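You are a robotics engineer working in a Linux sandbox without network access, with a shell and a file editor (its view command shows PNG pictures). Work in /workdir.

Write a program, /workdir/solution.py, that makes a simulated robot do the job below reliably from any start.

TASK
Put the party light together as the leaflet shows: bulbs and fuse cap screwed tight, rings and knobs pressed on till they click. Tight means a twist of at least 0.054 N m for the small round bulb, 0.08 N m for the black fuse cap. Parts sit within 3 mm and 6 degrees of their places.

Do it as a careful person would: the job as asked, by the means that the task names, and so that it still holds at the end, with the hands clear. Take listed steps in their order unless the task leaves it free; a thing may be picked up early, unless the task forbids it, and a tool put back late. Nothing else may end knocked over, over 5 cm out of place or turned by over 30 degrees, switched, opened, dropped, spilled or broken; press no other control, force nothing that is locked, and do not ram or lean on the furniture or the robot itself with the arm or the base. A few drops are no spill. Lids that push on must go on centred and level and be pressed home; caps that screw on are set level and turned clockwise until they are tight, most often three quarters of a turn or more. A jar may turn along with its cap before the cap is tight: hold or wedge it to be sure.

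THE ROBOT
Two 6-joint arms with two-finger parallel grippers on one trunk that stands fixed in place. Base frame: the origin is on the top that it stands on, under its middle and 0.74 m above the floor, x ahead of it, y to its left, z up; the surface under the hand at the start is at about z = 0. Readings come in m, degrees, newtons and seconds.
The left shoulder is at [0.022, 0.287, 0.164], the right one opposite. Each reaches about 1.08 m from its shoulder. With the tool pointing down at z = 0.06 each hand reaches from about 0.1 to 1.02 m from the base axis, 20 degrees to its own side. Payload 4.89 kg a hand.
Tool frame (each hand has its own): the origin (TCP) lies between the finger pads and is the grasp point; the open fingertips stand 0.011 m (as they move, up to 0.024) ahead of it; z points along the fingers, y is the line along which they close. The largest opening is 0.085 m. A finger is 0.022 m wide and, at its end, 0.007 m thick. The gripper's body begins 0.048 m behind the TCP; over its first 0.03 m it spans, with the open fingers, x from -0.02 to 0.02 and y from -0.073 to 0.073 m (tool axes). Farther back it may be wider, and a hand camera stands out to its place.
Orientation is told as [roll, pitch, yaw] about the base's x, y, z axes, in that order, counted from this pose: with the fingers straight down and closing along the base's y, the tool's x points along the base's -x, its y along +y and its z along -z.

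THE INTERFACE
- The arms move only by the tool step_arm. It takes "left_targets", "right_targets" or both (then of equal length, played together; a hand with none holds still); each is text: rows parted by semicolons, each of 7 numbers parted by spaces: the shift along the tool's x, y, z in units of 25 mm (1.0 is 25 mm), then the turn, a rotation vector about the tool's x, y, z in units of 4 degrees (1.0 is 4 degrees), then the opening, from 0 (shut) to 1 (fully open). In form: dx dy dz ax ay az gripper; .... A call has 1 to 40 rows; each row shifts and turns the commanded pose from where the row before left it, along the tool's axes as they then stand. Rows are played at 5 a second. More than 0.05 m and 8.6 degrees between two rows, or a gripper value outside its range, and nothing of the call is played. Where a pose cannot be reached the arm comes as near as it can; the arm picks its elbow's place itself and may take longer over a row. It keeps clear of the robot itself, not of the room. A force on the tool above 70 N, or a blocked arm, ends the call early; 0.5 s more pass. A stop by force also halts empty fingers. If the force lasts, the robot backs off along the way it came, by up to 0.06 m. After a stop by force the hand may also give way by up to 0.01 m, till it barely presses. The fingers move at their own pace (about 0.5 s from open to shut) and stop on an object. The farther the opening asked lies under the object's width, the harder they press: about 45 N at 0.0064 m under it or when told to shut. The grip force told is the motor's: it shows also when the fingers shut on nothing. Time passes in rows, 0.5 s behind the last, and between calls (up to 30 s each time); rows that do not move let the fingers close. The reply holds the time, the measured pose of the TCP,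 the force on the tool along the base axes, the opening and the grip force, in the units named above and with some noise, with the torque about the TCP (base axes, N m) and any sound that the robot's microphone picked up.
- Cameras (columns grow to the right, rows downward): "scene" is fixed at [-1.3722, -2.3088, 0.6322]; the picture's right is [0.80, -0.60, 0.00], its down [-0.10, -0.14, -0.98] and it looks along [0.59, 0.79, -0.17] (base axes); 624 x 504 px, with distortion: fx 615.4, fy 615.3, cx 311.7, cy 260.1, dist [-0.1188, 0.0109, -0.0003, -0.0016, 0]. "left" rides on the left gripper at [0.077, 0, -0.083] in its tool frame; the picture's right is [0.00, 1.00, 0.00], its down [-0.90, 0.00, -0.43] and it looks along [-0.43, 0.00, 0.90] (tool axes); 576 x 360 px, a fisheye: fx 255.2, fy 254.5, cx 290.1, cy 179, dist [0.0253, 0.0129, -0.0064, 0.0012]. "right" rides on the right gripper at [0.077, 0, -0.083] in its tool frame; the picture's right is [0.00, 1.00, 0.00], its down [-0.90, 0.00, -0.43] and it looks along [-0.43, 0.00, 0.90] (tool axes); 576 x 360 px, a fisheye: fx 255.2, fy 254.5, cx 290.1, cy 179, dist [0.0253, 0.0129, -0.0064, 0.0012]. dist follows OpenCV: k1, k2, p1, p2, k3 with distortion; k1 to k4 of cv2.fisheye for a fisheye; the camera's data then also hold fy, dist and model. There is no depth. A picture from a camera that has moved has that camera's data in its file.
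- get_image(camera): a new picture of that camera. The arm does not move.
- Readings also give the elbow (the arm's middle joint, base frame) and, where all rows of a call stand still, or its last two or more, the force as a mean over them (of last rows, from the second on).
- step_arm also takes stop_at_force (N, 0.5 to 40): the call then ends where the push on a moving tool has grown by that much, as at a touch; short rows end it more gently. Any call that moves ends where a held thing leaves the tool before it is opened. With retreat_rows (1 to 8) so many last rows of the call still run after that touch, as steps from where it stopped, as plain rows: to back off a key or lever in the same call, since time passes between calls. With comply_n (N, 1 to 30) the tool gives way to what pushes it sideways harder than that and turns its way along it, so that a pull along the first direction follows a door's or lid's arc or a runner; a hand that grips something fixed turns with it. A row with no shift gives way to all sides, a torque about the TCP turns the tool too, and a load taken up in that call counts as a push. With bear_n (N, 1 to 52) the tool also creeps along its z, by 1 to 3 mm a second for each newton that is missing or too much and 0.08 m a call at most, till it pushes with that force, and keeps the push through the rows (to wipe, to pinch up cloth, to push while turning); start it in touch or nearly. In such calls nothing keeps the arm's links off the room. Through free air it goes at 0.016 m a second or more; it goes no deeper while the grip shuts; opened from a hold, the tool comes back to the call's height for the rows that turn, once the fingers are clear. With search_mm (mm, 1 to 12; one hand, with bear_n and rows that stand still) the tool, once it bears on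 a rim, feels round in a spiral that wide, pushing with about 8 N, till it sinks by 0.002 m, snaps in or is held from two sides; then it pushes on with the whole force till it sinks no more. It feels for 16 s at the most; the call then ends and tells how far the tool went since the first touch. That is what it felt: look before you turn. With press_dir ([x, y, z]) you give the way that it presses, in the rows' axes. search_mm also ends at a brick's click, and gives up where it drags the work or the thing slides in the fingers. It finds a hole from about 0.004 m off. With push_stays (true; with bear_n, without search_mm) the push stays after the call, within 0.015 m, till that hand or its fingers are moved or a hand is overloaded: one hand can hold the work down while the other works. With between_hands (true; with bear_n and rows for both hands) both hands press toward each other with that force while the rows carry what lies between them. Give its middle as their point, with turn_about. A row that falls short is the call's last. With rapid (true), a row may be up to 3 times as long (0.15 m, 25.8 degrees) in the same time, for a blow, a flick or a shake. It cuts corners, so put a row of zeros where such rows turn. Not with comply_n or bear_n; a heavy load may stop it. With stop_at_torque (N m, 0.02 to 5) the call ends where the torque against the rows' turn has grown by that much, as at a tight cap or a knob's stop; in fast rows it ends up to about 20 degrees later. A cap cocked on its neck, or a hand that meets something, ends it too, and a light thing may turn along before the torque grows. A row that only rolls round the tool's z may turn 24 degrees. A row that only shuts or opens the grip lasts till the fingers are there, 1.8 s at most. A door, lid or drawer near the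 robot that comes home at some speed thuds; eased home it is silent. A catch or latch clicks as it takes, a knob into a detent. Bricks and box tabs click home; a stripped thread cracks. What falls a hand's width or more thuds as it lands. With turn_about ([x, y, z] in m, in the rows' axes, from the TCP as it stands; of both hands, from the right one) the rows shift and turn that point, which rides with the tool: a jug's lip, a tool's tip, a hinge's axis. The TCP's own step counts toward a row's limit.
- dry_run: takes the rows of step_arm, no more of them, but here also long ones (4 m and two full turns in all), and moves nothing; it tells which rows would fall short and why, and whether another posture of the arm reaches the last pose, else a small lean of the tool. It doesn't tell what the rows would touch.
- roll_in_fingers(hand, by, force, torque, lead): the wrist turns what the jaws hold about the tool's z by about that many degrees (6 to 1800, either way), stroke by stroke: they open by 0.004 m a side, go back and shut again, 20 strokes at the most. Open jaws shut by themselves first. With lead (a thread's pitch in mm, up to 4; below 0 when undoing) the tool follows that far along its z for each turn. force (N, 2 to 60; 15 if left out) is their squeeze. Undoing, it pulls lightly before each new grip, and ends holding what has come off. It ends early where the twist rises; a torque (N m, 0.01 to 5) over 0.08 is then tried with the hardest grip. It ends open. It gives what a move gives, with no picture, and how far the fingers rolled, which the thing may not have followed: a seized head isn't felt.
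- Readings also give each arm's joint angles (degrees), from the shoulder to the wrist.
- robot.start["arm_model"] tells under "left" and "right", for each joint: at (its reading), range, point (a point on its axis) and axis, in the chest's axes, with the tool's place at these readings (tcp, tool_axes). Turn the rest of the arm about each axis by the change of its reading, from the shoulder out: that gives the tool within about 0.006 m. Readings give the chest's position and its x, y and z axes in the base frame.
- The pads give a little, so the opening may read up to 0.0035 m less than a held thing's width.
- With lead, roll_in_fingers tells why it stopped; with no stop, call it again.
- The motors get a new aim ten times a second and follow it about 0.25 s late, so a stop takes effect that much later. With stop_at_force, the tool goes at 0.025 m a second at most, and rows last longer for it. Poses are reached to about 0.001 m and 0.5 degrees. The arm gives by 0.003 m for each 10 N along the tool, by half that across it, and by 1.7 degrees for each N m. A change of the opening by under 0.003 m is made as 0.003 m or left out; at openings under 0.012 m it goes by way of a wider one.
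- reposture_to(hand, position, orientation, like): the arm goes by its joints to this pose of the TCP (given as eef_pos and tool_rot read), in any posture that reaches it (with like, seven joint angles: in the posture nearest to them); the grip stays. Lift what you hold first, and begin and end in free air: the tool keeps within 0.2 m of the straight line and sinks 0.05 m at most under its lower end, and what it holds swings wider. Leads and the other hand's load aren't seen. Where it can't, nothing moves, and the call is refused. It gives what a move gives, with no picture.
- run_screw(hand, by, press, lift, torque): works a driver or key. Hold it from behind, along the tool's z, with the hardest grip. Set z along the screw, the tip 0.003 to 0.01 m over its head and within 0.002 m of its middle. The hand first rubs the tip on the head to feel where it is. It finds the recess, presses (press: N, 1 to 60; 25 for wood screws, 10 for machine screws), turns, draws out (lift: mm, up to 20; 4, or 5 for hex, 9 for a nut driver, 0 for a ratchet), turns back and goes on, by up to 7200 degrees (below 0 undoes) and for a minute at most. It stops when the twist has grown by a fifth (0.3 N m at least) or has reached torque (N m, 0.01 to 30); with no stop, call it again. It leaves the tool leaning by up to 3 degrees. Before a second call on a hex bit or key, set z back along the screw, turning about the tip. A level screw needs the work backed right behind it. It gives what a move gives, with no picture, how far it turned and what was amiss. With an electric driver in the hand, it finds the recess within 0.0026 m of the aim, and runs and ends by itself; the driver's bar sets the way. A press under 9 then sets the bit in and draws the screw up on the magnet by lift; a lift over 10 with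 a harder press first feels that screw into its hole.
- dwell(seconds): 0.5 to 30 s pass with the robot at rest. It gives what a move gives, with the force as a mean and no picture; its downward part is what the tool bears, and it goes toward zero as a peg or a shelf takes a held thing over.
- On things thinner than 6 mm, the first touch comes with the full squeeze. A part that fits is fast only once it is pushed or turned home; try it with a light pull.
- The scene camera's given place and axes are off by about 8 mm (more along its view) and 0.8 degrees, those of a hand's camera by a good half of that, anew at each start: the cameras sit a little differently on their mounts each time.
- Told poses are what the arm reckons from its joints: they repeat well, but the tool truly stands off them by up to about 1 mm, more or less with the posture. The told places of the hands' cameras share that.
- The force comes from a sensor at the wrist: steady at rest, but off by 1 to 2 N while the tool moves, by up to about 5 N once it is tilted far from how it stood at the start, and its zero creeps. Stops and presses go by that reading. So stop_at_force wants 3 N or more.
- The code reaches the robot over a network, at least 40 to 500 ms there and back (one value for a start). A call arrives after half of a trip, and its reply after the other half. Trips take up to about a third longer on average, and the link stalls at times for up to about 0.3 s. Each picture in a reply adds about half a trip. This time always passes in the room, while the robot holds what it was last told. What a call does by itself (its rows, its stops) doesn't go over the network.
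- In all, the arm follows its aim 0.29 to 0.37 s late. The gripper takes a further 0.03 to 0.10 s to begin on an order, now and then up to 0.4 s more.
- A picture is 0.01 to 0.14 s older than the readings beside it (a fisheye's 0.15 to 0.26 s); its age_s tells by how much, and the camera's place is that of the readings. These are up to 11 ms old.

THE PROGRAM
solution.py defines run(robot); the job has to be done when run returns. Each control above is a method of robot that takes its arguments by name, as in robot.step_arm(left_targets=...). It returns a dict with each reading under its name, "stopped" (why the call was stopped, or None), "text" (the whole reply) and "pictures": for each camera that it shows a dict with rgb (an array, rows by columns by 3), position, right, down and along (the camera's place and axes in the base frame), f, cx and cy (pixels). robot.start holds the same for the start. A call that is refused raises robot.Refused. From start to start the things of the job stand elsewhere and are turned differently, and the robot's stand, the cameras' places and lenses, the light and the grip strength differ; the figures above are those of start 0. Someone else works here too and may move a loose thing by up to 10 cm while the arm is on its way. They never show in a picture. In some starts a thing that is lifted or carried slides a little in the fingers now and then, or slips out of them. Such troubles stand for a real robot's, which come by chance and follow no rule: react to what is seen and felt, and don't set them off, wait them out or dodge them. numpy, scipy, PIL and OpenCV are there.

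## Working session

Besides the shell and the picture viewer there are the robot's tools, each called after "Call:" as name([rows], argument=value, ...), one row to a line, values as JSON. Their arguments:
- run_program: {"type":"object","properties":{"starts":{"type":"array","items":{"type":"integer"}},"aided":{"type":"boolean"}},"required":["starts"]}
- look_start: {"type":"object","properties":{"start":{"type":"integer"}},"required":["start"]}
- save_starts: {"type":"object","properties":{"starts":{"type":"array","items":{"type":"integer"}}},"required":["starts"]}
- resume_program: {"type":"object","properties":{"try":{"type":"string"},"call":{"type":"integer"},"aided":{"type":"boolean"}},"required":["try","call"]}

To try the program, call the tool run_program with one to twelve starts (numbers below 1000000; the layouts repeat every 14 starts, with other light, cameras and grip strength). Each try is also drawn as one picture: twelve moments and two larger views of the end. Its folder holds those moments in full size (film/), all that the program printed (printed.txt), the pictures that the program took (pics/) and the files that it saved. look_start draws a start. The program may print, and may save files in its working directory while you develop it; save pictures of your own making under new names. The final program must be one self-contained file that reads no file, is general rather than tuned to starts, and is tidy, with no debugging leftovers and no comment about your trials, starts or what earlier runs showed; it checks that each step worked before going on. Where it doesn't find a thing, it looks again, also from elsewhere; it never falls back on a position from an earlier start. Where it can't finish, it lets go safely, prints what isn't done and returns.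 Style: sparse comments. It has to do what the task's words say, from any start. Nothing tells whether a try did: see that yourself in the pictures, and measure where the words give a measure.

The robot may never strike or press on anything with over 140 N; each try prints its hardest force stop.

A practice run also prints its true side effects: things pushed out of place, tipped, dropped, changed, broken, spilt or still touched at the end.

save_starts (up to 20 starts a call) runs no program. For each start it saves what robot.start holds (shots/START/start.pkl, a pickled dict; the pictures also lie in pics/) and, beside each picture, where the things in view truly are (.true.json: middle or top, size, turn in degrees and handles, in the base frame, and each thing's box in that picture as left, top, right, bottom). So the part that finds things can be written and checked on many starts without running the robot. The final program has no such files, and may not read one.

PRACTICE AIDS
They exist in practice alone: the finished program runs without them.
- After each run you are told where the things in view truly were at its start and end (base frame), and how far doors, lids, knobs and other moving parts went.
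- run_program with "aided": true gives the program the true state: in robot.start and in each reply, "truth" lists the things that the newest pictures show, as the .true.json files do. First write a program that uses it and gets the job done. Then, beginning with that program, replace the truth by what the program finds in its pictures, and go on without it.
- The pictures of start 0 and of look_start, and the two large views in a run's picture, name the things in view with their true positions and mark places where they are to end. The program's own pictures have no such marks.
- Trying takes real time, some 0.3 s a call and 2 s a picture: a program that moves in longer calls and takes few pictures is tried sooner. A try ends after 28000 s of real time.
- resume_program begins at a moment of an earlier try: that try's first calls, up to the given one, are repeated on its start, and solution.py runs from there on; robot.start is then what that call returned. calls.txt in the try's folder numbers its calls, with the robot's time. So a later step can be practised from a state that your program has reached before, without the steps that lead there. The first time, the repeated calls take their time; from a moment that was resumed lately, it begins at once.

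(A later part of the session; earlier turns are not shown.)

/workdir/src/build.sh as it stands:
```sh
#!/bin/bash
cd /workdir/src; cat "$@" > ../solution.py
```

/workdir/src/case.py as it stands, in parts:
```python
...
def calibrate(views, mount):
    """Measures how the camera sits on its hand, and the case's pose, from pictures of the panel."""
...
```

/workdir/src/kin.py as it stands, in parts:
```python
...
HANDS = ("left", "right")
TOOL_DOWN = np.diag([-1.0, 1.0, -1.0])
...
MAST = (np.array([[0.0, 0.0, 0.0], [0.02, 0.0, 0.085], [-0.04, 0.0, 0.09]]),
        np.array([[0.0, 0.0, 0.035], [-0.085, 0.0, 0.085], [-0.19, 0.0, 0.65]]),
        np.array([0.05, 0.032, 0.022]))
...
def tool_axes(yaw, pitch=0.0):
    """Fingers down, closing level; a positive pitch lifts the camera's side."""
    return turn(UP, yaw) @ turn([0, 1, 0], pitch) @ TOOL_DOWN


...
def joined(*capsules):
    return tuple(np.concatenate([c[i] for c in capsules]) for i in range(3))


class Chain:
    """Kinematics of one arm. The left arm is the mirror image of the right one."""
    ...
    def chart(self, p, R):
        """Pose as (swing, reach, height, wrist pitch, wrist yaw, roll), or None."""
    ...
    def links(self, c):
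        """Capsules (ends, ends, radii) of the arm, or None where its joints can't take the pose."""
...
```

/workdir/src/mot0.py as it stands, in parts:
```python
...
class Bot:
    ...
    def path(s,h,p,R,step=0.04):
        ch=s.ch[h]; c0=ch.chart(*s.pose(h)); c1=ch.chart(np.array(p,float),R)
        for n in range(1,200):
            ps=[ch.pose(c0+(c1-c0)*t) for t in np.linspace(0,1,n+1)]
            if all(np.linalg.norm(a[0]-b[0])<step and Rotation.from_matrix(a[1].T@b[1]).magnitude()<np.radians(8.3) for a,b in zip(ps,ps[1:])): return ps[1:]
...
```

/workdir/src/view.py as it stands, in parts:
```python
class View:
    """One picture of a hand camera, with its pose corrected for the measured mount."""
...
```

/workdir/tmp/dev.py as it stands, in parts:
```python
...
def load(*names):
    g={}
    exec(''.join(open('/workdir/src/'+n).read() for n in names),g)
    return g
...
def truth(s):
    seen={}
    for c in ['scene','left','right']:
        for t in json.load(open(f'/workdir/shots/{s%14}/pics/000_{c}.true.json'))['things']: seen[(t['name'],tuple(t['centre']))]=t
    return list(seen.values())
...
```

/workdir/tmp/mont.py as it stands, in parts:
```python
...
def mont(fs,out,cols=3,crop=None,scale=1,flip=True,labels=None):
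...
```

```bash
cd /workdir && cat src/view.py src/case.py
```

```text
class View:
    """One picture of a hand camera, with its pose corrected for the measured mount."""

    def __init__(self, picture, tcp, mount, width, capsules):
        self.soft = cv2.GaussianBlur(np.asarray(picture["rgb"], np.float32), (0, 0), 0.7)
        self.focal = np.array([picture["f"], picture["fy"]])
        self.middle = np.array([picture["cx"], picture["cy"]])
        self.dist = picture["dist"]
        u, _, v = np.linalg.svd(np.column_stack([picture["right"], picture["down"], picture["along"]]))
        self.tcp, self.axes = tcp, u @ v @ CAMERA_AXES.T
        self.width, self.capsules = width, capsules
        self.remount(mount)
        self.mask()

    def remount(self, mount):
        self.p = self.tcp + self.axes @ (CAMERA + mount[:3])
        self.R = self.axes @ cv2.Rodrigues(mount[3:])[0] @ CAMERA_AXES

    def mask(self):
        """Marks the pixels that the robot itself doesn't cover."""
        rows, columns = np.indices(self.soft.shape[:2])
        self.open = (np.hypot(columns - self.middle[0], rows - self.middle[1]) < 1.09 * self.focal[0]).astype(np.uint8)
        self.open[[0, -1]] = self.open[:, [0, -1]] = 0
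        for corners in hand_blocks(self.width):
            self.cover(self.tcp + corners @ self.axes.T)
        for a, b, r in zip(*self.capsules):
            stops = np.linspace(a, b, 2 + int(np.linalg.norm(b - a) / 0.05))
            balls = [c + (r + 0.004) * SPHERE for c in stops]
            for pair in zip(balls, balls[1:]):
                self.cover(np.vstack(pair))

    def cover(self, points):
        ahead = points[unit(points - self.p) @ self.R[:, 2] > 0.1]
        if len(ahead) > 2:
            cv2.fillConvexPoly(self.open, cv2.convexHull(self.project(ahead).round().astype(np.int32)), 0)

    def project(self, points):
        q = (points - self.p) @ self.R
        r = np.hypot(q[..., 0], q[..., 1]) + 1e-12
        t = np.minimum(np.arctan2(r, q[..., 2]), 1.55)
        k, t2 = self.dist, t * t
        t = t * (1 + t2 * (k[0] + t2 * (k[1] + t2 * (k[2] + t2 * k[3]))))
        return q[..., :2] * (t / r)[..., None] * self.focal + self.middle

    def rays(self, pixels):
        m = (pixels - self.middle) / self.focal
        bent = np.linalg.norm(m, axis=-1) + 1e-12
        t, k = bent, self.dist
        for _ in range(8):
            t2 = t * t
            t = bent / (1 + t2 * (k[0] + t2 * (k[1] + t2 * (k[2] + t2 * k[3]))))
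        return np.concatenate([m * (np.sin(t) / bent)[..., None], np.cos(t)[..., None]], -1) @ self.R.T

    def at_height(self, pixels, z):
        r = self.rays(np.asarray(pixels, float))
        return self.p + r * ((z - self.p[2]) / np.minimum(r[..., 2], -1e-3))[..., None]

    @staticmethod
    def sample(image, pixels, how=cv2.INTER_LINEAR):
        shape, flat = pixels.shape[:-1], pixels.reshape(-1, 2).astype(np.float32)
        padded = np.resize(flat, (len(flat) // 256 + 1, 256, 2))
        out = cv2.remap(image, padded, None, how, borderMode=cv2.BORDER_CONSTANT)
        return out.reshape(-1, *image.shape[2:])[: len(flat)].reshape(shape + image.shape[2:])

    def sees(self, points):
        return self.sample(self.open, self.project(points), cv2.INTER_NEAREST) > 0

    def plan_view(self, grid):
        """The picture laid on a grid of points, and how sharp it is there (0 where hidden)."""
        pixels = self.project(grid).astype(np.float32)
        sight = self.p - grid
        span = np.linalg.norm(sight, axis=-1)
        sharp = (sight[..., 2] / span) ** 2 * np.minimum(0.3 / span, 1.5)
        sharp *= cv2.remap(self.open, pixels, None, cv2.INTER_NEAREST)
        return cv2.remap(self.soft, pixels, None, cv2.INTER_LINEAR), sharp.astype(np.float32)

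    def across(self, points, tangents):
        """Pixels of outline points, and the picture's direction to the right of each tangent."""
        pixels = self.project(points)
        t = unit(self.project(points + 1e-4 * tangents) - pixels)
        return pixels, np.stack([-t[..., 1], t[..., 0]], -1)

    def find_edges(self, points, tangents, signs, reach):
        """The colour step next to each outline point: its pixel, normal and weight."""
        pixels, normals = self.across(points, tangents)
        steps = np.arange(-reach - 1.0, reach + 1.01, 0.5)
        line = pixels[:, None] + steps[None, :, None] * normals[:, None]
        colour = self.sample(self.soft, line, cv2.INTER_CUBIC)
        step = colour[:, 2:] - colour[:, :-2]
        size = np.sqrt((step**2).mean(-1))
        size *= (signs[:, None] * step.sum(-1) >= 0)
        peak = (size[:, 1:-1] >= size[:, :-2]) & (size[:, 1:-1] > size[:, 2:])
        near = np.exp(-0.5 * (steps[2:-2] / (0.7 * reach)) ** 2)
        i = np.argmax(np.sqrt(size[:, 1:-1]) * peak * near, 1) + 1
        n = np.arange(len(i))
        a, b, c = size[n, i - 1], size[n, i], size[n, i + 1]
        shift = steps[i + 1] + 0.25 * np.clip((a - c) / np.minimum(a - 2 * b + c, -1e-6), -1, 1)
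        seen = self.sample(self.open, line[:, [0, -1]], cv2.INTER_NEAREST).all(1)
        weight = np.clip((b - 1.0) / 5.0, 0, 1) * peak[n, i - 1] * seen
        return pixels + shift[:, None] * normals, normals, weight


def fit_outline(views, outline, start, reaches, prior=None):
    """Fits the parameters of outline(view, x) to the pictures' edges; gives them and the share that agrees."""
    x = np.array(start, float)
    for reach in reaches:
        found = []
        for view in views:
            points, tangents, signs, shown = outline(view, x)
            pixels, normals, weight = view.find_edges(points, tangents, signs, reach)
            found.append((pixels, normals, weight * shown, shown & view.sees(points)))

        def misses(x):
            return [((v.project(outline(v, x)[0]) - f[0]) * f[1]).sum(1) for v, f in zip(views, found)]

        def residuals(x):
            held = (x - start) / prior if prior is not None else []
            return np.concatenate([m * np.sqrt(f[2]) for m, f in zip(misses(x), found)] + [held])

        x = least_squares(residuals, x, loss="cauchy", f_scale=0.15 * reach + 0.1, x_scale=MM, max_nfev=12).x
    agree = sum(((np.abs(m) < 0.8) * f[2] * f[3]).sum() for m, f in zip(misses(x), found))
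    return x, agree / max(sum(f[3].sum() for f in found), 20)

COLOURS = ("red", "yellow", "green", "blue")
HUES = {"red": 0.0, "yellow": 47.0, "green": 138.0, "blue": 220.0}
PANEL_Z = 0.058
LAMP_X = dict(zip(COLOURS, (-0.132, -0.044, 0.044, 0.132)))
LAMP_Y, BAR_Y = 0.028, -0.0105
SHAFTS = ((-0.132, -0.046), (-0.06, -0.046))
HOLDER = (0.132, -0.046)


def level_grid(low, high, cell, z):
    x, y = np.meshgrid(np.arange(low[0], high[0], cell), np.arange(low[1], high[1], cell), indexing="ij")
    return np.stack([x, y, np.full_like(x, z)], -1).astype(np.float32)


def hue_mask(rgb, colour, least=0.35, spread=24):
    hsv = cv2.cvtColor(np.asarray(rgb, np.float32) / 255, cv2.COLOR_RGB2HSV)
    return (np.abs((hsv[..., 0] - HUES[colour] + 180) % 360 - 180) < spread) & (hsv[..., 1] > least) & (hsv[..., 2] > 0.1)


def rectangle(x, y, half_x, half_y, spacing):
    """Points and anticlockwise tangents on a level rectangle, corners left out."""
    points, tangents = [], []
    for out, reach, half in (((0, -1), half_y, half_x), ((1, 0), half_x, half_y),
                             ((0, 1), half_y, half_x), ((-1, 0), half_x, half_y)):
        out, along = np.array([*out, 0.0]), np.array([-out[1], out[0], 0.0])
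        for t in np.linspace(-1, 1, 2 + int(2 * half / spacing)) * (half - 0.002):
            points.append(np.array([x, y, 0.0]) + reach * out + t * along)
            tangents.append(along)
    return np.array(points), np.array(tangents)


def panel_edges():
    shapes = [rectangle(x, BAR_Y, 0.018, 0.0035, 0.003) for x in LAMP_X.values()] + [rectangle(0, 0, 0.174, 0.069, 0.012)]
    signs = [np.full(len(shape[0]), 1.0 if i == 4 else -1.0) for i, shape in enumerate(shapes)]
    return np.vstack([s[0] for s in shapes]), np.vstack([s[1] for s in shapes]), np.concatenate(signs)


PANEL_EDGES = panel_edges()


def on_case(case, x, y, z=0.0):
    """A point of the panel in the base frame; case is (x, y, z, yaw in radians) of the panel's middle."""
    return case[:3] + turn(UP, np.degrees(case[3])) @ [x, y, z]


def panel_outline(view, case):
    points, tangents, signs = PANEL_EDGES
    R = turn(UP, np.degrees(case[3]))
    return case[:3] + points @ R.T, tangents @ R.T, signs, np.ones(len(signs), bool)


def colour_bars(view):
    """The coloured marks of the panel that this picture shows: (colour, pixel)."""
    cell = 0.001
    grid = level_grid(view.p - 0.36, view.p + 0.36, cell, PANEL_Z)
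    rgb, sharp = view.plan_view(grid)
    bright = rgb.max(-1)
    ground = cv2.morphologyEx(bright, cv2.MORPH_OPEN, np.ones((15, 15)))
    raised = (bright > 1.3 * ground + 8) & (sharp > 0.2)
    bars = []
    for colour in COLOURS:
        marks = (hue_mask(rgb, colour, 0.25) & raised).astype(np.uint8)
        for contour in cv2.findContours(marks, cv2.RETR_EXTERNAL, cv2.CHAIN_APPROX_SIMPLE)[0]:
            (column, row), sides, _ = cv2.minAreaRect(contour)
            if 30 < max(sides) < 45 and 3.5 < min(sides) < 12 and cv2.contourArea(contour) > 0.65 * np.prod(sides):
                bars.append((colour, view.project(grid[0, 0] + cell * np.array([row, column, 0]))))
    return bars


def find_case(views):
    """Rough pose of the case from its coloured marks, with the marks that agree; None if it isn't seen."""
    marks = [(view, colour, pixel) for view in views for colour, pixel in colour_bars(view)]
    places = np.array([view.at_height(pixel, PANEL_Z) for view, _, pixel in marks])
    along = np.array([LAMP_X[colour] for _, colour, _ in marks])
    best = None, []
    for i, j in zip(*np.triu_indices(len(marks), 1)):
        if marks[i][0] is not marks[j][0] or along[i] == along[j]:
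            continue
        step = (places[j] - places[i]) / (along[j] - along[i])
        if abs(np.linalg.norm(step) - 1) < 0.12:
            R = turn(UP, azimuth(step))
            case = np.append(places[i] - R @ [along[i], BAR_Y, 0], np.radians(azimuth(step)))
            agree = [m for m, p, x in zip(marks, places, along) if np.linalg.norm(on_case(case, x, BAR_Y) - p) < 0.035]
            if len(agree) > len(best[1]):
                best = case, agree
    return best


def calibrate(views, mount):
    """Measures how the camera sits on its hand, and the case's pose, from pictures of the panel."""
    case, marks = find_case(views)
    if case is None:
        return None
    start = np.concatenate([mount, case])
    prior = np.array([0.01] * 3 + [0.015] * 3 + [1, 1, 0.002, 1])

    def misses(x):
        for view in views:
            view.remount(x[:6])
        off = [view.project(on_case(x[6:], LAMP_X[colour], BAR_Y)) - pixel for view, colour, pixel in marks]
        return np.concatenate(off + [(x - start) / prior])

    def outline(view, x):
        view.remount(x[:6])
        return panel_outline(view, x[6:])

    x = least_squares(misses, start, loss="soft_l1", x_scale=MM).x
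    misses(x)
    for view in views:
        view.mask()
    showing = [view for view in views if any(view is mark[0] for mark in marks)]
    x, agreement = fit_outline(showing, outline, x, (2.5, 1.5), prior)
    for view in views:
        view.remount(x[:6])
    return x[:6], x[6:], agreement
```

```bash
cd /workdir && cat src/mot0.py src/e3.py tmp/dev.py tmp/mont.py tmp/side.py
```

```text
import time
class Bot:
    def __init__(s, robot):
        s.r=robot; s.read=robot.start
        s.ch={h:Chain(h,robot.start['arm_model'][h]) for h in HANDS}
        s.g={h:1.0 for h in HANDS}
        s.log=open('log.txt','w')
    def pose(s,h):
        return np.array(s.read[h+'_eef_pos']), Rotation.from_euler('xyz',s.read[h+'_tool_rot'],degrees=True).as_matrix()@TOOL_DOWN
    def call(s,name,**kw):
        r=getattr(s.r,name)(**kw)
        s.log.write(f'## {name} { {k:(v if not isinstance(v,str) else v[-60:]) for k,v in kw.items()} }\n'+r['text']+'\n'); s.log.flush()
        if 'left_eef_pos' in r: s.read=r
        return r
    def notes(s,r):
        return ' | '.join(l for l in r['text'].split('\n') if not l.startswith(('left_','right_','chest','time','left joints','right joints')))
    def rows(s,h,poses,hold=2):
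        p0,R0=s.pose(h); rows=[]
        for p,R in poses:
            rows.append([*(R0.T@(p-p0)/0.025),*(np.degrees(Rotation.from_matrix(R0.T@R).as_rotvec())/4),s.g[h]])
            p0,R0=p,R
        rows+=[[0]*6+[s.g[h]]]*hold
        return ';'.join(' '.join('%.5f'%v for v in r) for r in rows)
    def path(s,h,p,R,step=0.04):
        ch=s.ch[h]; c0=ch.chart(*s.pose(h)); c1=ch.chart(np.array(p,float),R)
        for n in range(1,200):
            ps=[ch.pose(c0+(c1-c0)*t) for t in np.linspace(0,1,n+1)]
            if all(np.linalg.norm(a[0]-b[0])<step and Rotation.from_matrix(a[1].T@b[1]).magnitude()<np.radians(8.3) for a,b in zip(ps,ps[1:])): return ps[1:]
    def go(s,h,p,R,step=0.04,**kw):
        ps=s.path(h,p,R,step)
        while ps:
            r=s.call('step_arm',**{h+'_targets':s.rows(h,ps[:38],2 if len(ps)<=38 else 0)},**kw); ps=ps[38:]
        return s.chk(h,p,R,r)
    def line(s,h,p,R=None,step=0.02,hold=2,**kw):
        p0,R0=s.pose(h); R=R0 if R is None else R; p=np.array(p,float)
        rv=Rotation.from_matrix(R0.T@R).as_rotvec()
        n=int(np.ceil(max(1,np.linalg.norm(p-p0)/step,np.degrees(np.linalg.norm(rv))/8)))
        ps=[(p0+(p-p0)*t,R0@Rotation.from_rotvec(rv*t).as_matrix()) for t in np.arange(1,n+1)/n]
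        r=s.call('step_arm',**{h+'_targets':s.rows(h,ps,hold)},**kw)
        return s.chk(h,p,R,r)
    def chk(s,h,p,R,r):
        q,Q=s.pose(h)
        e=np.round((q-p)*1000,1); a=np.degrees(Rotation.from_matrix(Q.T@R).magnitude())
        n=s.notes(r)
        if n or np.abs(e).max()>0.6: print('  move',h,np.round(p,4),'err',e,round(a,2),'F',r[h+'_wrist_force'],n)
        return r
    def grip(s,h,w):
        s.g[h]=min(1,w/0.085)
        r=s.call('step_arm',**{h+'_targets':s.rows(h,[],1)})
        print('  grip',h,w,r[h+'_gripper_width'],r[h+'_grip_force'],r[h+'_wrist_force'],s.notes(r))
        return r
    def pic(s,h):
        return s.call('get_image',camera=h)['pictures'][h]
import pickle
SURVEY=[(0.50,0.16,0),(0.50,0.50,0),(0.52,0.46,-150),(0.52,0.17,-170),(0.32,0.15,-170),(0.20,0.16,-175),(0.30,0.15,-90),(0.36,0.42,-135),(0.30,0.66,-100),(0.34,0.60,0),(0.26,0.17,0)]
def both(b,T):
    P={h:b.path(h,*T[h]) for h in HANDS}
    n=max(len(p) for p in P.values())
    for h in HANDS:
        ch=b.ch[h]; c0=ch.chart(*b.pose(h)); c1=ch.chart(*T[h])
        P[h]=[ch.pose(c0+(c1-c0)*t) for t in np.linspace(0,1,n+1)[1:]]
    for i in range(0,n,38):
        r=b.call('step_arm',**{h+'_targets':b.rows(h,P[h][i:i+38],2 if i+38>=n else 0) for h in HANDS})
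    for h in HANDS:
        if np.linalg.norm(b.pose(h)[0]-T[h][0])>0.003 or b.notes(r): b.chk(h,*T[h],r)
def run(robot):
    t0=time.time()
    b=Bot(robot); out=[]
    for x,y,yaw in SURVEY:
        both(b,{'left':(np.array([x,y,0.30]),tool_axes(yaw)),'right':(np.array([x,-y,0.30]),tool_axes(-yaw))})
        for h in HANDS:
            p=b.pic(h); p['rgb']=cv2.imencode('.png',p['rgb'])[1]
            out.append((h,p,{k:v for k,v in b.read.items() if k not in('pictures','text')}))
    pickle.dump(out,open('survey.pkl','wb'))
    print('real',time.time()-t0)
import json,glob,re,sys
from mont import mont
def load(*names):
    g={}
    exec(''.join(open('/workdir/src/'+n).read() for n in names),g)
    return g
import numpy as np,cv2
def pic(f):
    d=json.load(open(f[:-4]+'.json')); d['rgb']=cv2.imread(f)[...,::-1]; return d
def draw(v,pts,col=(0,255,0),im=None,s=1):
    if im is None: im=cv2.resize(v.soft[...,::-1].astype(np.uint8),None,fx=s,fy=s,interpolation=cv2.INTER_CUBIC)
    for u in v.project(pts):
        cv2.circle(im,(int(round((u[0]+.5)*s-.5)),int(round((u[1]+.5)*s-.5))),0 if s<3 else 1,col,-1)
    return im
import pickle
def survey(run):
    out=pickle.load(open(f'/workdir/runs/{run}/survey.pkl','rb'))
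    for h,p,r in out: p['rgb']=cv2.imdecode(p['rgb'],1)
    return out
def truth(s):
    seen={}
    for c in ['scene','left','right']:
        for t in json.load(open(f'/workdir/shots/{s%14}/pics/000_{c}.true.json'))['things']: seen[(t['name'],tuple(t['centre']))]=t
    return list(seen.values())
def views(G,run):
    S=survey(run); st=pickle.load(open('/workdir/shots/0/start.pkl','rb'))
    ch={h:G['Chain'](h,st['arm_model'][h]) for h in G['HANDS']}
    V={'left':[],'right':[]}
    for h,p,r in S:
        caps=[G['MAST']]
        for k in ch:
            R=G['Rotation'].from_euler('xyz',r[k+'_tool_rot'],degrees=True).as_matrix()@G['TOOL_DOWN']; P=np.array(r[k+'_eef_pos'])
            L=ch[k].links(ch[k].chart(P,R))
            if L is not None: caps.append(L)
            if k!=h: caps.append((np.array([P-0.14*R[:,2]]),np.array([P-0.04*R[:,2]]),np.array([0.09])))
        V[h].append(G['View'](p,np.array(r[h+'_eef_pos']),np.zeros(6),r[h+'_gripper_width'],G['joined'](*caps)))
    return V
import cv2,numpy as np,glob,sys
def mont(fs,out,cols=3,crop=None,scale=1,flip=True,labels=None):
    ims=[]
    for i,f in enumerate(fs):
        im=cv2.imread(f) if isinstance(f,str) else f
        if crop: im=im[crop[1]:crop[3],crop[0]:crop[2]]
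        if flip: im=im[::-1,::-1]
        im=cv2.resize(im,None,fx=scale,fy=scale,interpolation=cv2.INTER_CUBIC)
        lab=labels[i] if labels else (f.split('/')[-1][:-4] if isinstance(f,str) else str(i))
        cv2.putText(im,lab,(3,14),cv2.FONT_HERSHEY_SIMPLEX,0.45,(0,255,255),1)
        ims.append(im)
    while len(ims)%cols: ims.append(ims[0]*0)
    cv2.imwrite(out,np.vstack([np.hstack(ims[i:i+cols]) for i in range(0,len(ims),cols)]))
from dev import *
globals().update(load('kin.py','view.py'))
def side(v,P,w=0.05,z0=-0.005,z1=0.035,res=0.0001,g=0.6):
    "orthographic-ish rectification on the vertical plane through P facing the camera"
    d=v.p-P; ex=unit(np.cross(UP,d)); 
    j,i=np.meshgrid(np.arange(-w/2,w/2,res),np.arange(z1,z0,-res))
    im=v.sample(v.soft,v.project(P+j[...,None]*ex+i[...,None]*UP),cv2.INTER_CUBIC)
    im=(255*np.clip(im/255,0,1)**g).astype(np.uint8)[...,::-1].copy()
    for k in range(int(z0*1000),int(z1*1000)+1):
        y=int((z1-k/1000)/res); cv2.line(im,(0,y),(12 if k%5==0 else 5,y),(0,0,255),1)
        if k%5==0: cv2.putText(im,str(k),(14,y+4),0,0.4,(0,0,255))
    for k in range(-int(w*500),int(w*500)+1):
        x=int((k/1000+w/2)/res); cv2.line(im,(x,im.shape[0]),(x,im.shape[0]-(12 if k%5==0 else 5)),(0,0,255),1)
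    cv2.putText(im,'el %.0f'%np.degrees(np.arctan2(d[2],np.hypot(d[0],d[1]))),(60,14),0,0.5,(0,255,255))
    return im
```

View /workdir/start0/pics/000_scene.png

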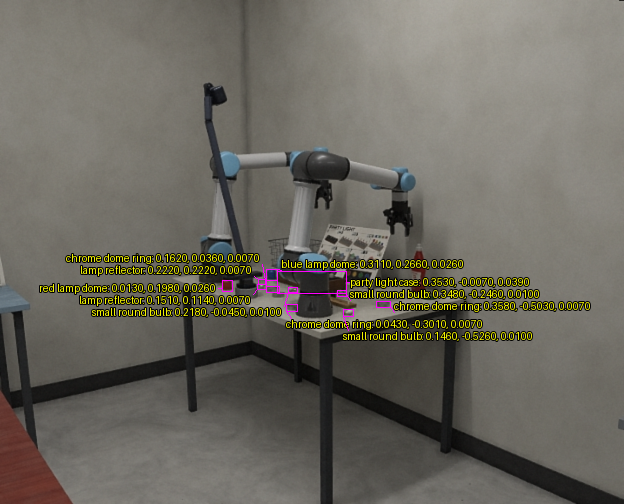

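```bash
cd /workdir && ls runs/004_start9/pics runs/005_start9/pics runs/008_start0 runs/008_start0/film | head -150; python3 -c "
import sys; sys.path.insert(0,'tmp')
from dev import *
for t in truth(9): print(t)
"
```

```text
runs/004_start9/pics:
000_left.json
000_left.png
000_right.json
000_right.png
000_scene.json
000_scene.png
008_right.json
008_right.png
014_right.json
014_right.png
018_right.json
018_right.png
021_right.json
021_right.png
025_right.json
025_right.png
031_right.json
031_right.png
034_right.json
034_right.png
040_right.json
040_right.png
044_right.json
044_right.png
050_right.json
050_right.png
053_right.json
053_right.png
059_right.json
059_right.png
063_right.json
063_right.png
069_right.json
069_right.png
075_right.json
075_right.png
080_left.json
080_left.png
083_left.json
083_left.png
089_left.json
089_left.png
093_left.json
093_left.png

runs/005_start9/pics:
000_left.json
000_left.png
000_right.json
000_right.png
000_scene.json
000_scene.png
004_right.json
004_right.png
006_right.json
006_right.png
008_right.json
008_right.png
009_left.json
009_left.png
012_right.json
012_right.png
017_right.json
017_right.png
020_right.json
020_right.png
023_right.json
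023_right.png
025_right.json
025_right.png
028_right.json
028_right.png
031_right.json
031_right.png
033_right.json
033_right.png
036_right.json
036_right.png
039_right.json
039_right.png
041_right.json
041_right.png
044_right.json
044_right.png
046_right.json
046_right.png
049_right.json
049_right.png
052_right.json
052_right.png
054_right.json
054_right.png
056_right.json
056_right.png

runs/008_start0:
calls.txt
film
film.png
log.txt
pics
printed.txt
solution.py
survey.pkl

runs/008_start0/film:
00_0s.png
01_6s.png
02_6s.png
03_12s.png
04_18s.png
05_18s.png
06_25s.png
07_25s.png
08_31s.png
09_40s.png
10_40s.png
11_41s.png
{'name': 'party light case', 'centre': [0.305, 0.14, 0.039], 'size': [0.36, 0.15, 0.078], 'yaw': -90.0, 'tilt': 0, 'foot_top_z': [0.0, 0.078], 'box': [346, -78, 569, 74]}
{'name': 'lamp reflector', 'centre': [0.294, 0.515, 0.007], 'size': [0.038, 0.038, 0.014], 'yaw': -39.0, 'tilt': 0, 'foot_top_z': [0.0, 0.014], 'box': [559, 25, 574, 50]}
{'name': 'red lamp dome', 'centre': [0.422, 0.6, 0.026], 'size': [0.052, 0.052, 0.052], 'yaw': 69.0, 'tilt': 0, 'foot_top_z': [0.0, 0.052], 'box': [569, 80, 587, 107]}
{'name': 'lamp reflector', 'centre': [0.428, 0.461, 0.007], 'size': [0.038, 0.038, 0.014], 'yaw': 104.0, 'tilt': 0, 'foot_top_z': [0.0, 0.014], 'box': [543, 75, 561, 97]}
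{'name': 'yellow lamp dome', 'centre': [0.333, 0.408, 0.026], 'size': [0.052, 0.052, 0.052], 'yaw': -70.0, 'tilt': 0, 'foot_top_z': [0.0, 0.052], 'box': [529, 19, 569, 65]}
{'name': 'lamp reflector', 'centre': [0.112, 0.232, 0.007], 'size': [0.038, 0.038, 0.014], 'yaw': -29.0, 'tilt': 0, 'foot_top_z': [0.0, 0.014], 'box': [474, -85, 507, -59]}
{'name': 'green lamp dome', 'centre': [0.131, 0.578, 0.026], 'size': [0.052, 0.052, 0.052], 'yaw': -80.0, 'tilt': 0, 'foot_top_z': [0.0, 0.052]}
{'name': 'lamp reflector', 'centre': [0.17, 0.385, 0.007], 'size': [0.038, 0.038, 0.014], 'yaw': 73.0, 'tilt': 0, 'foot_top_z': [0.0, 0.014], 'box': [523, -47, 552, -12]}
{'name': 'blue lamp dome', 'centre': [0.442, 0.277, 0.026], 'size': [0.052, 0.052, 0.052], 'yaw': 95.0, 'tilt': 0, 'foot_top_z': [0.0, 0.052], 'box': [489, 63, 525, 97]}
{'name': 'cartridge fuse', 'centre': [0.216, -0.309, 0.021], 'size': [0.006, 0.006, 0.032], 'yaw': -91.0, 'tilt': 0, 'foot_top_z': [0.005, 0.037], 'box': [188, -76, 202, -64]}
{'name': 'small round bulb', 'centre': [0.096, 0.153, 0.01], 'size': [0.025, 0.024, 0.041], 'yaw': 177.0, 'tilt': 77, 'foot_top_z': [-0.006, 0.026], 'box': [456, -93, 463, -89]}
{'name': 'chrome dome ring', 'centre': [0.585, -0.135, 0.007], 'size': [0.059, 0.059, 0.013], 'yaw': 73.0, 'tilt': 0, 'foot_top_z': [0.0, 0.013], 'box': [286, 119, 321, 153]}
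{'name': 'small round bulb', 'centre': [0.335, -0.27, 0.01], 'size': [0.025, 0.024, 0.041], 'yaw': 148.0, 'tilt': 77, 'foot_top_z': [-0.006, 0.026], 'box': [207, -15, 233, 5]}
{'name': 'chrome dome ring', 'centre': [0.452, -0.129, 0.007], 'size': [0.059, 0.059, 0.013], 'yaw': -122.0, 'tilt': 0, 'foot_top_z': [0.0, 0.013], 'box': [290, 41, 327, 78]}
{'name': 'small round bulb', 'centre': [0.071, 0.093, 0.01], 'size': [0.025, 0.024, 0.041], 'yaw': -23.0, 'tilt': 77, 'foot_top_z': [-0.006, 0.026]}
{'name': 'chrome dome ring', 'centre': [0.328, -0.125, 0.007], 'size': [0.059, 0.059, 0.013], 'yaw': -154.0, 'tilt': 0, 'foot_top_z': [0.0, 0.013], 'box': [292, -30, 331, 6]}
```

```bash
cd /workdir/tmp && python3 -c "
from dev import *
fs=sorted(glob.glob('../runs/004_start9/pics/0*_*.png'))[3:]
mont(fs,'m1.png',cols=5,crop=(168,40,408,280),scale=1.4)
"
```

```text
(no output)
```

View /workdir/tmp/m1.png

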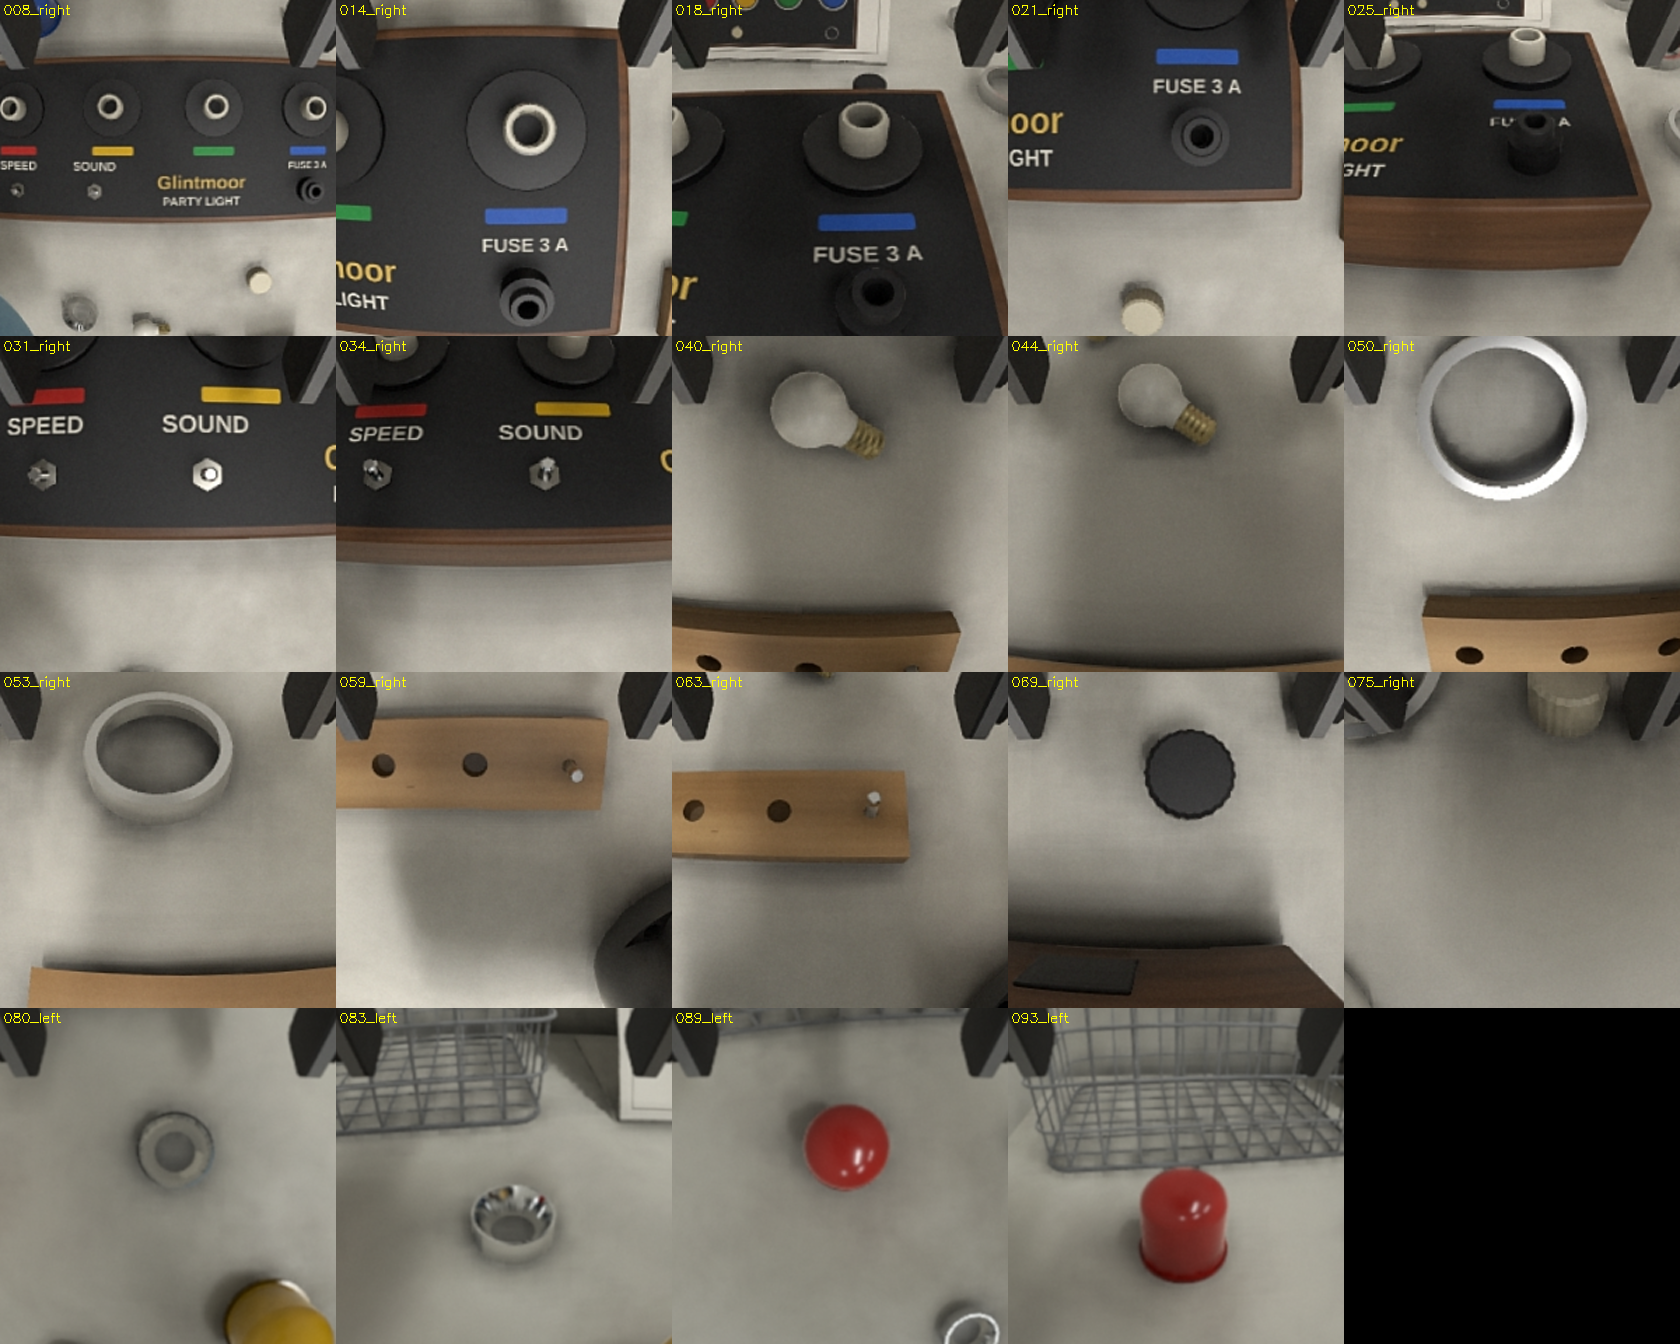

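```bash
cd /workdir && head -c 2500 runs/008_start9/log.txt; echo; grep -h -v "^left_\|^right_\|^chest\|^time\|^##" runs/00[3-7]_start9/log.txt | sort | uniq -c | sort -rn | cut -c1-260 | head -20; python3 -c "
import pickle
st=pickle.load(open('shots/9/start.pkl','rb'))
print({k:(v if k not in('pictures','text','arm_model') else '..') for k,v in st.items()})"
```

```text
## step_arm {'left_targets': '0000;0.00000 0.00000 0.00000 0.00000 0.00000 0.00000 1.00000', 'right_targets': '0000;0.00000 0.00000 0.00000 0.00000 0.00000 0.00000 1.00000'}
time: 2.3
left_eef_pos: [0.5003, 0.16, 0.2994]
left_tool_rot: [0.0, 0.0, 0.0]
left_wrist_force: [-0.2, 0.8, 0.1]
left_mean force: [-0.41, -0.03, 0.07]
left_torque: [-0.1, -0.01, 0.02]
left_gripper_width: 0.0852
left_grip_force: 0.0
left_joint angles: [15.4, 0.6, 0.0, 96.4, 97.0, 90.0, 15.4]
left_elbow: [0.0619, 0.4121, 0.5889]
right_eef_pos: [0.4995, -0.1599, 0.3003]
right_tool_rot: [0.0, 0.0, 0.0]
right_wrist_force: [-0.1, -0.3, 0.0]
right_mean force: [-0.05, -0.35, -0.19]
right_torque: [0.06, -0.01, 0.01]
right_gripper_width: 0.0852
right_grip_force: 0.1
right_joint angles: [15.4, 0.5, 0.0, 96.3, 96.9, 90.0, 15.4]
right_elbow: [0.062, -0.412, 0.589]
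left joints allow a turn about the tool's z of: [190.0, -160.0]
right joints allow a turn about the tool's z of: [160.0, -190.0]
chest position: [-0.0001, -0.0002, 0.164]
chest axes: [[1.0, 0.0, 0.0], [0.0, 1.0, 0.0], [0.0, 0.0, 1.0]]
## get_image {'camera': 'left'}
taken
## get_image {'camera': 'right'}
taken
## step_arm {'left_targets': '0000;0.00000 0.00000 0.00000 0.00000 0.00000 0.00000 1.00000', 'right_targets': '0000;0.00000 0.00000 0.00000 0.00000 0.00000 0.00000 1.00000'}
time: 5.7
left_eef_pos: [0.4995, 0.5002, 0.301]
left_tool_rot: [0.0, 0.0, 0.0]
left_wrist_force: [-0.2, -0.5, -0.2]
left_mean force: [-0.41, 0.36, -0.27]
left_torque: [0.06, -0.04, 0.02]
left_gripper_width: 0.0852
left_grip_force: 0.1
left_joint angles: [-27.8, -8.7, 0.0, 104.7, 96.1, 90.0, -27.8]
left_elbow: [0.0069, 0.3841, 0.584]
right_eef_pos: [0.5005, -0.5001, 0.3]
right_tool_rot: [0.0, 0.0, 0.0]
right_wrist_force: [-0.1, 0.1, -0.4]
right_mean force: [-0.47, -0.59, -0.17]
right_torque: [-0.02, -0.01, 0.0]
right_gripper_width: 0.0852
right_grip_force: 0.1
right_joint angles: [-27.7, -8.5, 0.0, 104.7, 96.2, 90.0, -27.7]
right_elbow: [0.0081, -0.3849, 0.5841]
left joints allow a turn about the tool's z of: [140.0, -200.0]
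right joints allow a turn about the tool's z of: [200.0, -140.0]
chest position: [-0.0001, -0.0002, 0.164]
chest axes: [[1.0, 0.0, 0.0], [0.0, 1.0, 0.0], [0.0, 0.0, 1.0]]
## get_image {'camera': 'left'}
taken
## get_image {'camera': 'right'}
taken
## step_arm {'left_targets': '0000;0.00000 0.00000 0.00000 0.00000 0.00000 0.00000 1.00000', 'right_targets': '0000;0.00000 0.00000 0.00000 0.00000 0.00000 0.00000 1.00000'}
time: 10.9
left_eef_pos:
     48 right joints allow a turn about the tool's z of: [190.0, -150.0]
     21 taken
     10 right joints allow a turn about the tool's z of: [140.0, -200.0]
      5 right joints allow a turn about the tool's z of: [120.0, -220.0]
      5 right joints allow a turn about the tool's z of: [110.0, -230.0]
      5 right joints allow a turn about the tool's z of: [0.0, -230.0]
      3 left joints allow a turn about the tool's z of: [170.0, -170.0]
      3 every row is in reach
      2 right joints allow a turn about the tool's z of: [30.0, -310.0]
      2 right joints allow a turn about the tool's z of: [210.0, -130.0]
      2 right joints allow a turn about the tool's z of: [170.0, -170.0]
      2 right joints allow a turn about the tool's z of: [130.0, -210.0]
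      2 right hand out of reach, approached as far as the arm can: row 1 (row 1: the arm would meet the other arm; short by 0.004 m and 0.0 degrees)
      2 left joints allow a turn about the tool's z of: [260.0, -80.0]
      2 left joints allow a turn about the tool's z of: [110.0, -230.0]
      1 right joints allow a turn about the tool's z of: [320.0, -30.0]
      1 right joints allow a turn about the tool's z of: [310.0, -30.0]
      1 right joints allow a turn about the tool's z of: [290.0, -60.0]
      1 right joints allow a turn about the tool's z of: [290.0, -50.0]
      1 right joints allow a turn about the tool's z of: [230.0, -110.0]
{'stopped': None, 'text': '..', 'time': 0.0, 'left_eef_pos': [0.5361, 0.3748, 0.2909], 'left_tool_rot': [0.0, 0.0, 0.0], 'left_wrist_force': [0.0, 0.0, 0.0], 'left_torque': [0.0, 0.0, 0.0], 'left_gripper_width': 0.0852, 'left_grip_force': 0.0, 'left_joint angles': [-10.8, -3.9, 0.0, 102.0, 98.1, 90.0, -10.8], 'left_elbow': [0.0331, 0.4081, 0.588], 'right_eef_pos': [0.5385, -0.1571, 0.3611], 'right_tool_rot': [0.0, 0.0, 0.0], 'right_wrist_force': [0.0, 0.0, 0.0], 'right_torque': [0.0, 0.0, 0.0], 'right_gripper_width': 0.0852, 'right_grip_force': 0.1, 'right_joint angles': [14.6, 5.0, 0.0, 82.6, 87.7, 90.0, 14.6], 'right_elbow': [0.094, -0.404, 0.587], 'chest position': [-0.0001, -0.0002, 0.164], 'chest axes': [[1.0, 0.0, 0.0], [0.0, 1.0, 0.0], [0.0, 0.0, 1.0]], 'pictures': '..', 'arm_model': '..'}
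```

```bash
cd /workdir && sed -i '/self.q = q/d' src/kin.py && cat > src/arm0.py <<'EOF'

def angle_between(A, B):
    return np.degrees(np.linalg.norm(cv2.Rodrigues(A.T @ B)[0]))


def part_way(A, B, share):
    return A @ cv2.Rodrigues(cv2.Rodrigues(A.T @ B)[0] * share)[0]


class Arm:
    """One arm; keeps track of the pose that it was last told, since rows count from there."""

    def __init__(self, rig, hand):
        self.rig, self.hand = rig, hand
        self.chain = Chain(hand, rig.robot.start["arm_model"][hand])
        self.aim, self.opening, self.mount = self.pose, 0.085, np.zeros(6)

    def reads(self, name):
        return np.array(self.rig.reading[f"{self.hand}_{name}"])

    @property
    def pose(self):
        return self.reads("eef_pos"), Rotation.from_euler("xyz", self.reads("tool_rot"), degrees=True).as_matrix() @ TOOL_DOWN

    def rows(self, poses, hold):
        (p, R), rows = self.aim, []
        for q, Q in list(poses) + [poses[-1] if poses else self.aim] * hold:
            turned = np.degrees(Rotation.from_matrix(R.T @ Q).as_rotvec())
            rows.append([*(R.T @ (q - p) / 0.025), *(turned / 4), np.clip(self.opening / 0.085, 0, 1)])
            p, R = q, Q
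        return ";".join(" ".join(f"{value:.5f}" for value in row) for row in rows)

    def settle(self, target=None):
        p, R = self.pose
        if target is None or np.linalg.norm(p - target[0]) > 0.0012 or angle_between(R, target[1]) > 0.45:
            self.aim = p, R
        else:
            self.aim = target[0] + 0.3 * (p - target[0]), part_way(target[1], R, 0.3)

    def play(self, poses, hold=2, **options):
        poses = list(poses)
        while True:
            now, poses = poses[: 40 - hold], poses[40 - hold:]
            reply = self.rig.call("step_arm", **{f"{self.hand}_targets": self.rows(now, 0 if poses else hold)}, **options)
            cut = reply["stopped"] is not None or "out of reach" in reply["text"]
            self.settle(None if cut or "bear_n" in options else now[-1] if now else self.aim)
            if cut or not poses:
                return reply

    def line(self, p, R=None, step=0.02, **options):
        start, axes = self.aim
        R = axes if R is None else R
        n = int(np.ceil(max(1, np.linalg.norm(p - start) / step, angle_between(axes, R) / 8)))
        return self.play([(start + (p - start) * t, part_way(axes, R, t)) for t in np.arange(1, n + 1) / n], **options)

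    def swing(self, p, R):
        a, b = self.chain.chart(*self.aim), self.chain.chart(p, R)
        for n in range(1, 200):
            poses = [self.chain.pose(a + (b - a) * t) for t in np.linspace(0, 1, n + 1)]
            if all(np.linalg.norm(u[0] - v[0]) < 0.04 and angle_between(u[1], v[1]) < 8.3 for u, v in zip(poses, poses[1:])):
                return self.play(poses[1:])

    def grip(self, width):
        self.opening = width
        self.play([], hold=1)
        return float(self.reads("gripper_width"))

    def look(self):
        picture = self.rig.call("get_image", camera=self.hand)
        self.rig.truth = picture.get("truth")
        L = self.chain.links(self.chain.chart(*self.pose))
        return View(picture["pictures"][self.hand], self.pose[0], self.mount, float(self.reads("gripper_width")), MAST if L is None else joined(MAST, L))

import pickle, os
class Rig:
    def __init__(self, robot):
        self.robot, self.reading = robot, robot.start
        self.arms = {h: Arm(self, h) for h in HANDS}
        self.log = open('log.txt', 'w'); self.verbose = False; self.n=0

    def call(self, name, **kw):
        r = getattr(self.robot, name)(**kw); self.n+=1
        self.log.write(f'## {self.n} {name} { {k:(v if not isinstance(v,str) else v[-60:]) for k,v in kw.items()} }\n' + r['text'] + '\n'); self.log.flush()
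        if 'left_eef_pos' in r:
            self.reading = r
            h = kw.get('hand', 'left' if 'left_targets' in kw else 'right')
            notes = ' | '.join(l for l in r['text'].split('\n') if not l.startswith(('left_', 'right_', 'chest', 'time', 'left joints', 'right joints')))
            if self.verbose or notes:
                print(f"{self.n} {name[:4]} {h[0]} t{r['time']}", {k: v for k, v in kw.items() if not k.endswith('targets') and k!='hand'} or '', np.round(np.array(r[h + '_eef_pos']) * 1000, 1), r[h + '_tool_rot'], 'F', r[h + '_wrist_force'], 'T', r[h + '_torque'], 'w', r[h + '_gripper_width'], r[h + '_grip_force'], notes)
        return r
EOF
cat > src/x1.py <<'EOF'
def run(robot):
    rig=Rig(robot); L,R=rig.arms['left'],rig.arms['right']
    out={}
    def views(arm,c,yaws):
        V=[]
        for dx,dy,z,yaw,pitch in yaws:
            A=tool_axes(yaw,pitch); arm.swing(np.array([c[0]+dx,c[1]+dy,z])-0.03*A[:,0]*0,A); V.append(arm.look())
        return calibrate(V,arm.mount)
    L.swing(np.array([0.3,0.6,0.3]),tool_axes(0))
    R.mount,caseR,ag=views(R,(0.305,0.10),[(0.02,0,0.2,0,0),(0.03,-0.06,0.15,40,0),(0,0,0.15,90,0),(-0.02,-0.03,0.16,150,0),(0.03,0,0.15,0,20)])
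    print(R.mount,caseR,ag)
    for p in [(0.45,0.02),(0.2,-0.2),(0.17,0.0),(0.5,-0.25)]:
        R.swing(np.array([*p,0.2]),tool_axes(0)); R.look()
        for t in rig.truth: 
            if not any(k in t['name'] for k in('dome','reflector','case')): print(t)
    R.swing(np.array([0.35,-0.4,0.3]),tool_axes(0))
    L.mount,caseL,ag=views(L,(0.305,0.18),[(0.02,0,0.2,0,0),(0.03,0.06,0.15,-40,0),(0,0,0.15,-90,0),(-0.02,0.03,0.16,-150,0),(0.03,0,0.15,0,20)])
    print(L.mount,caseL,ag)
    pickle.dump((L.mount,caseL,R.mount,caseR),open('cal.pkl','wb'))
EOF
src/build.sh kin.py view.py case.py arm0.py x1.py
```

```text
(no output)
```

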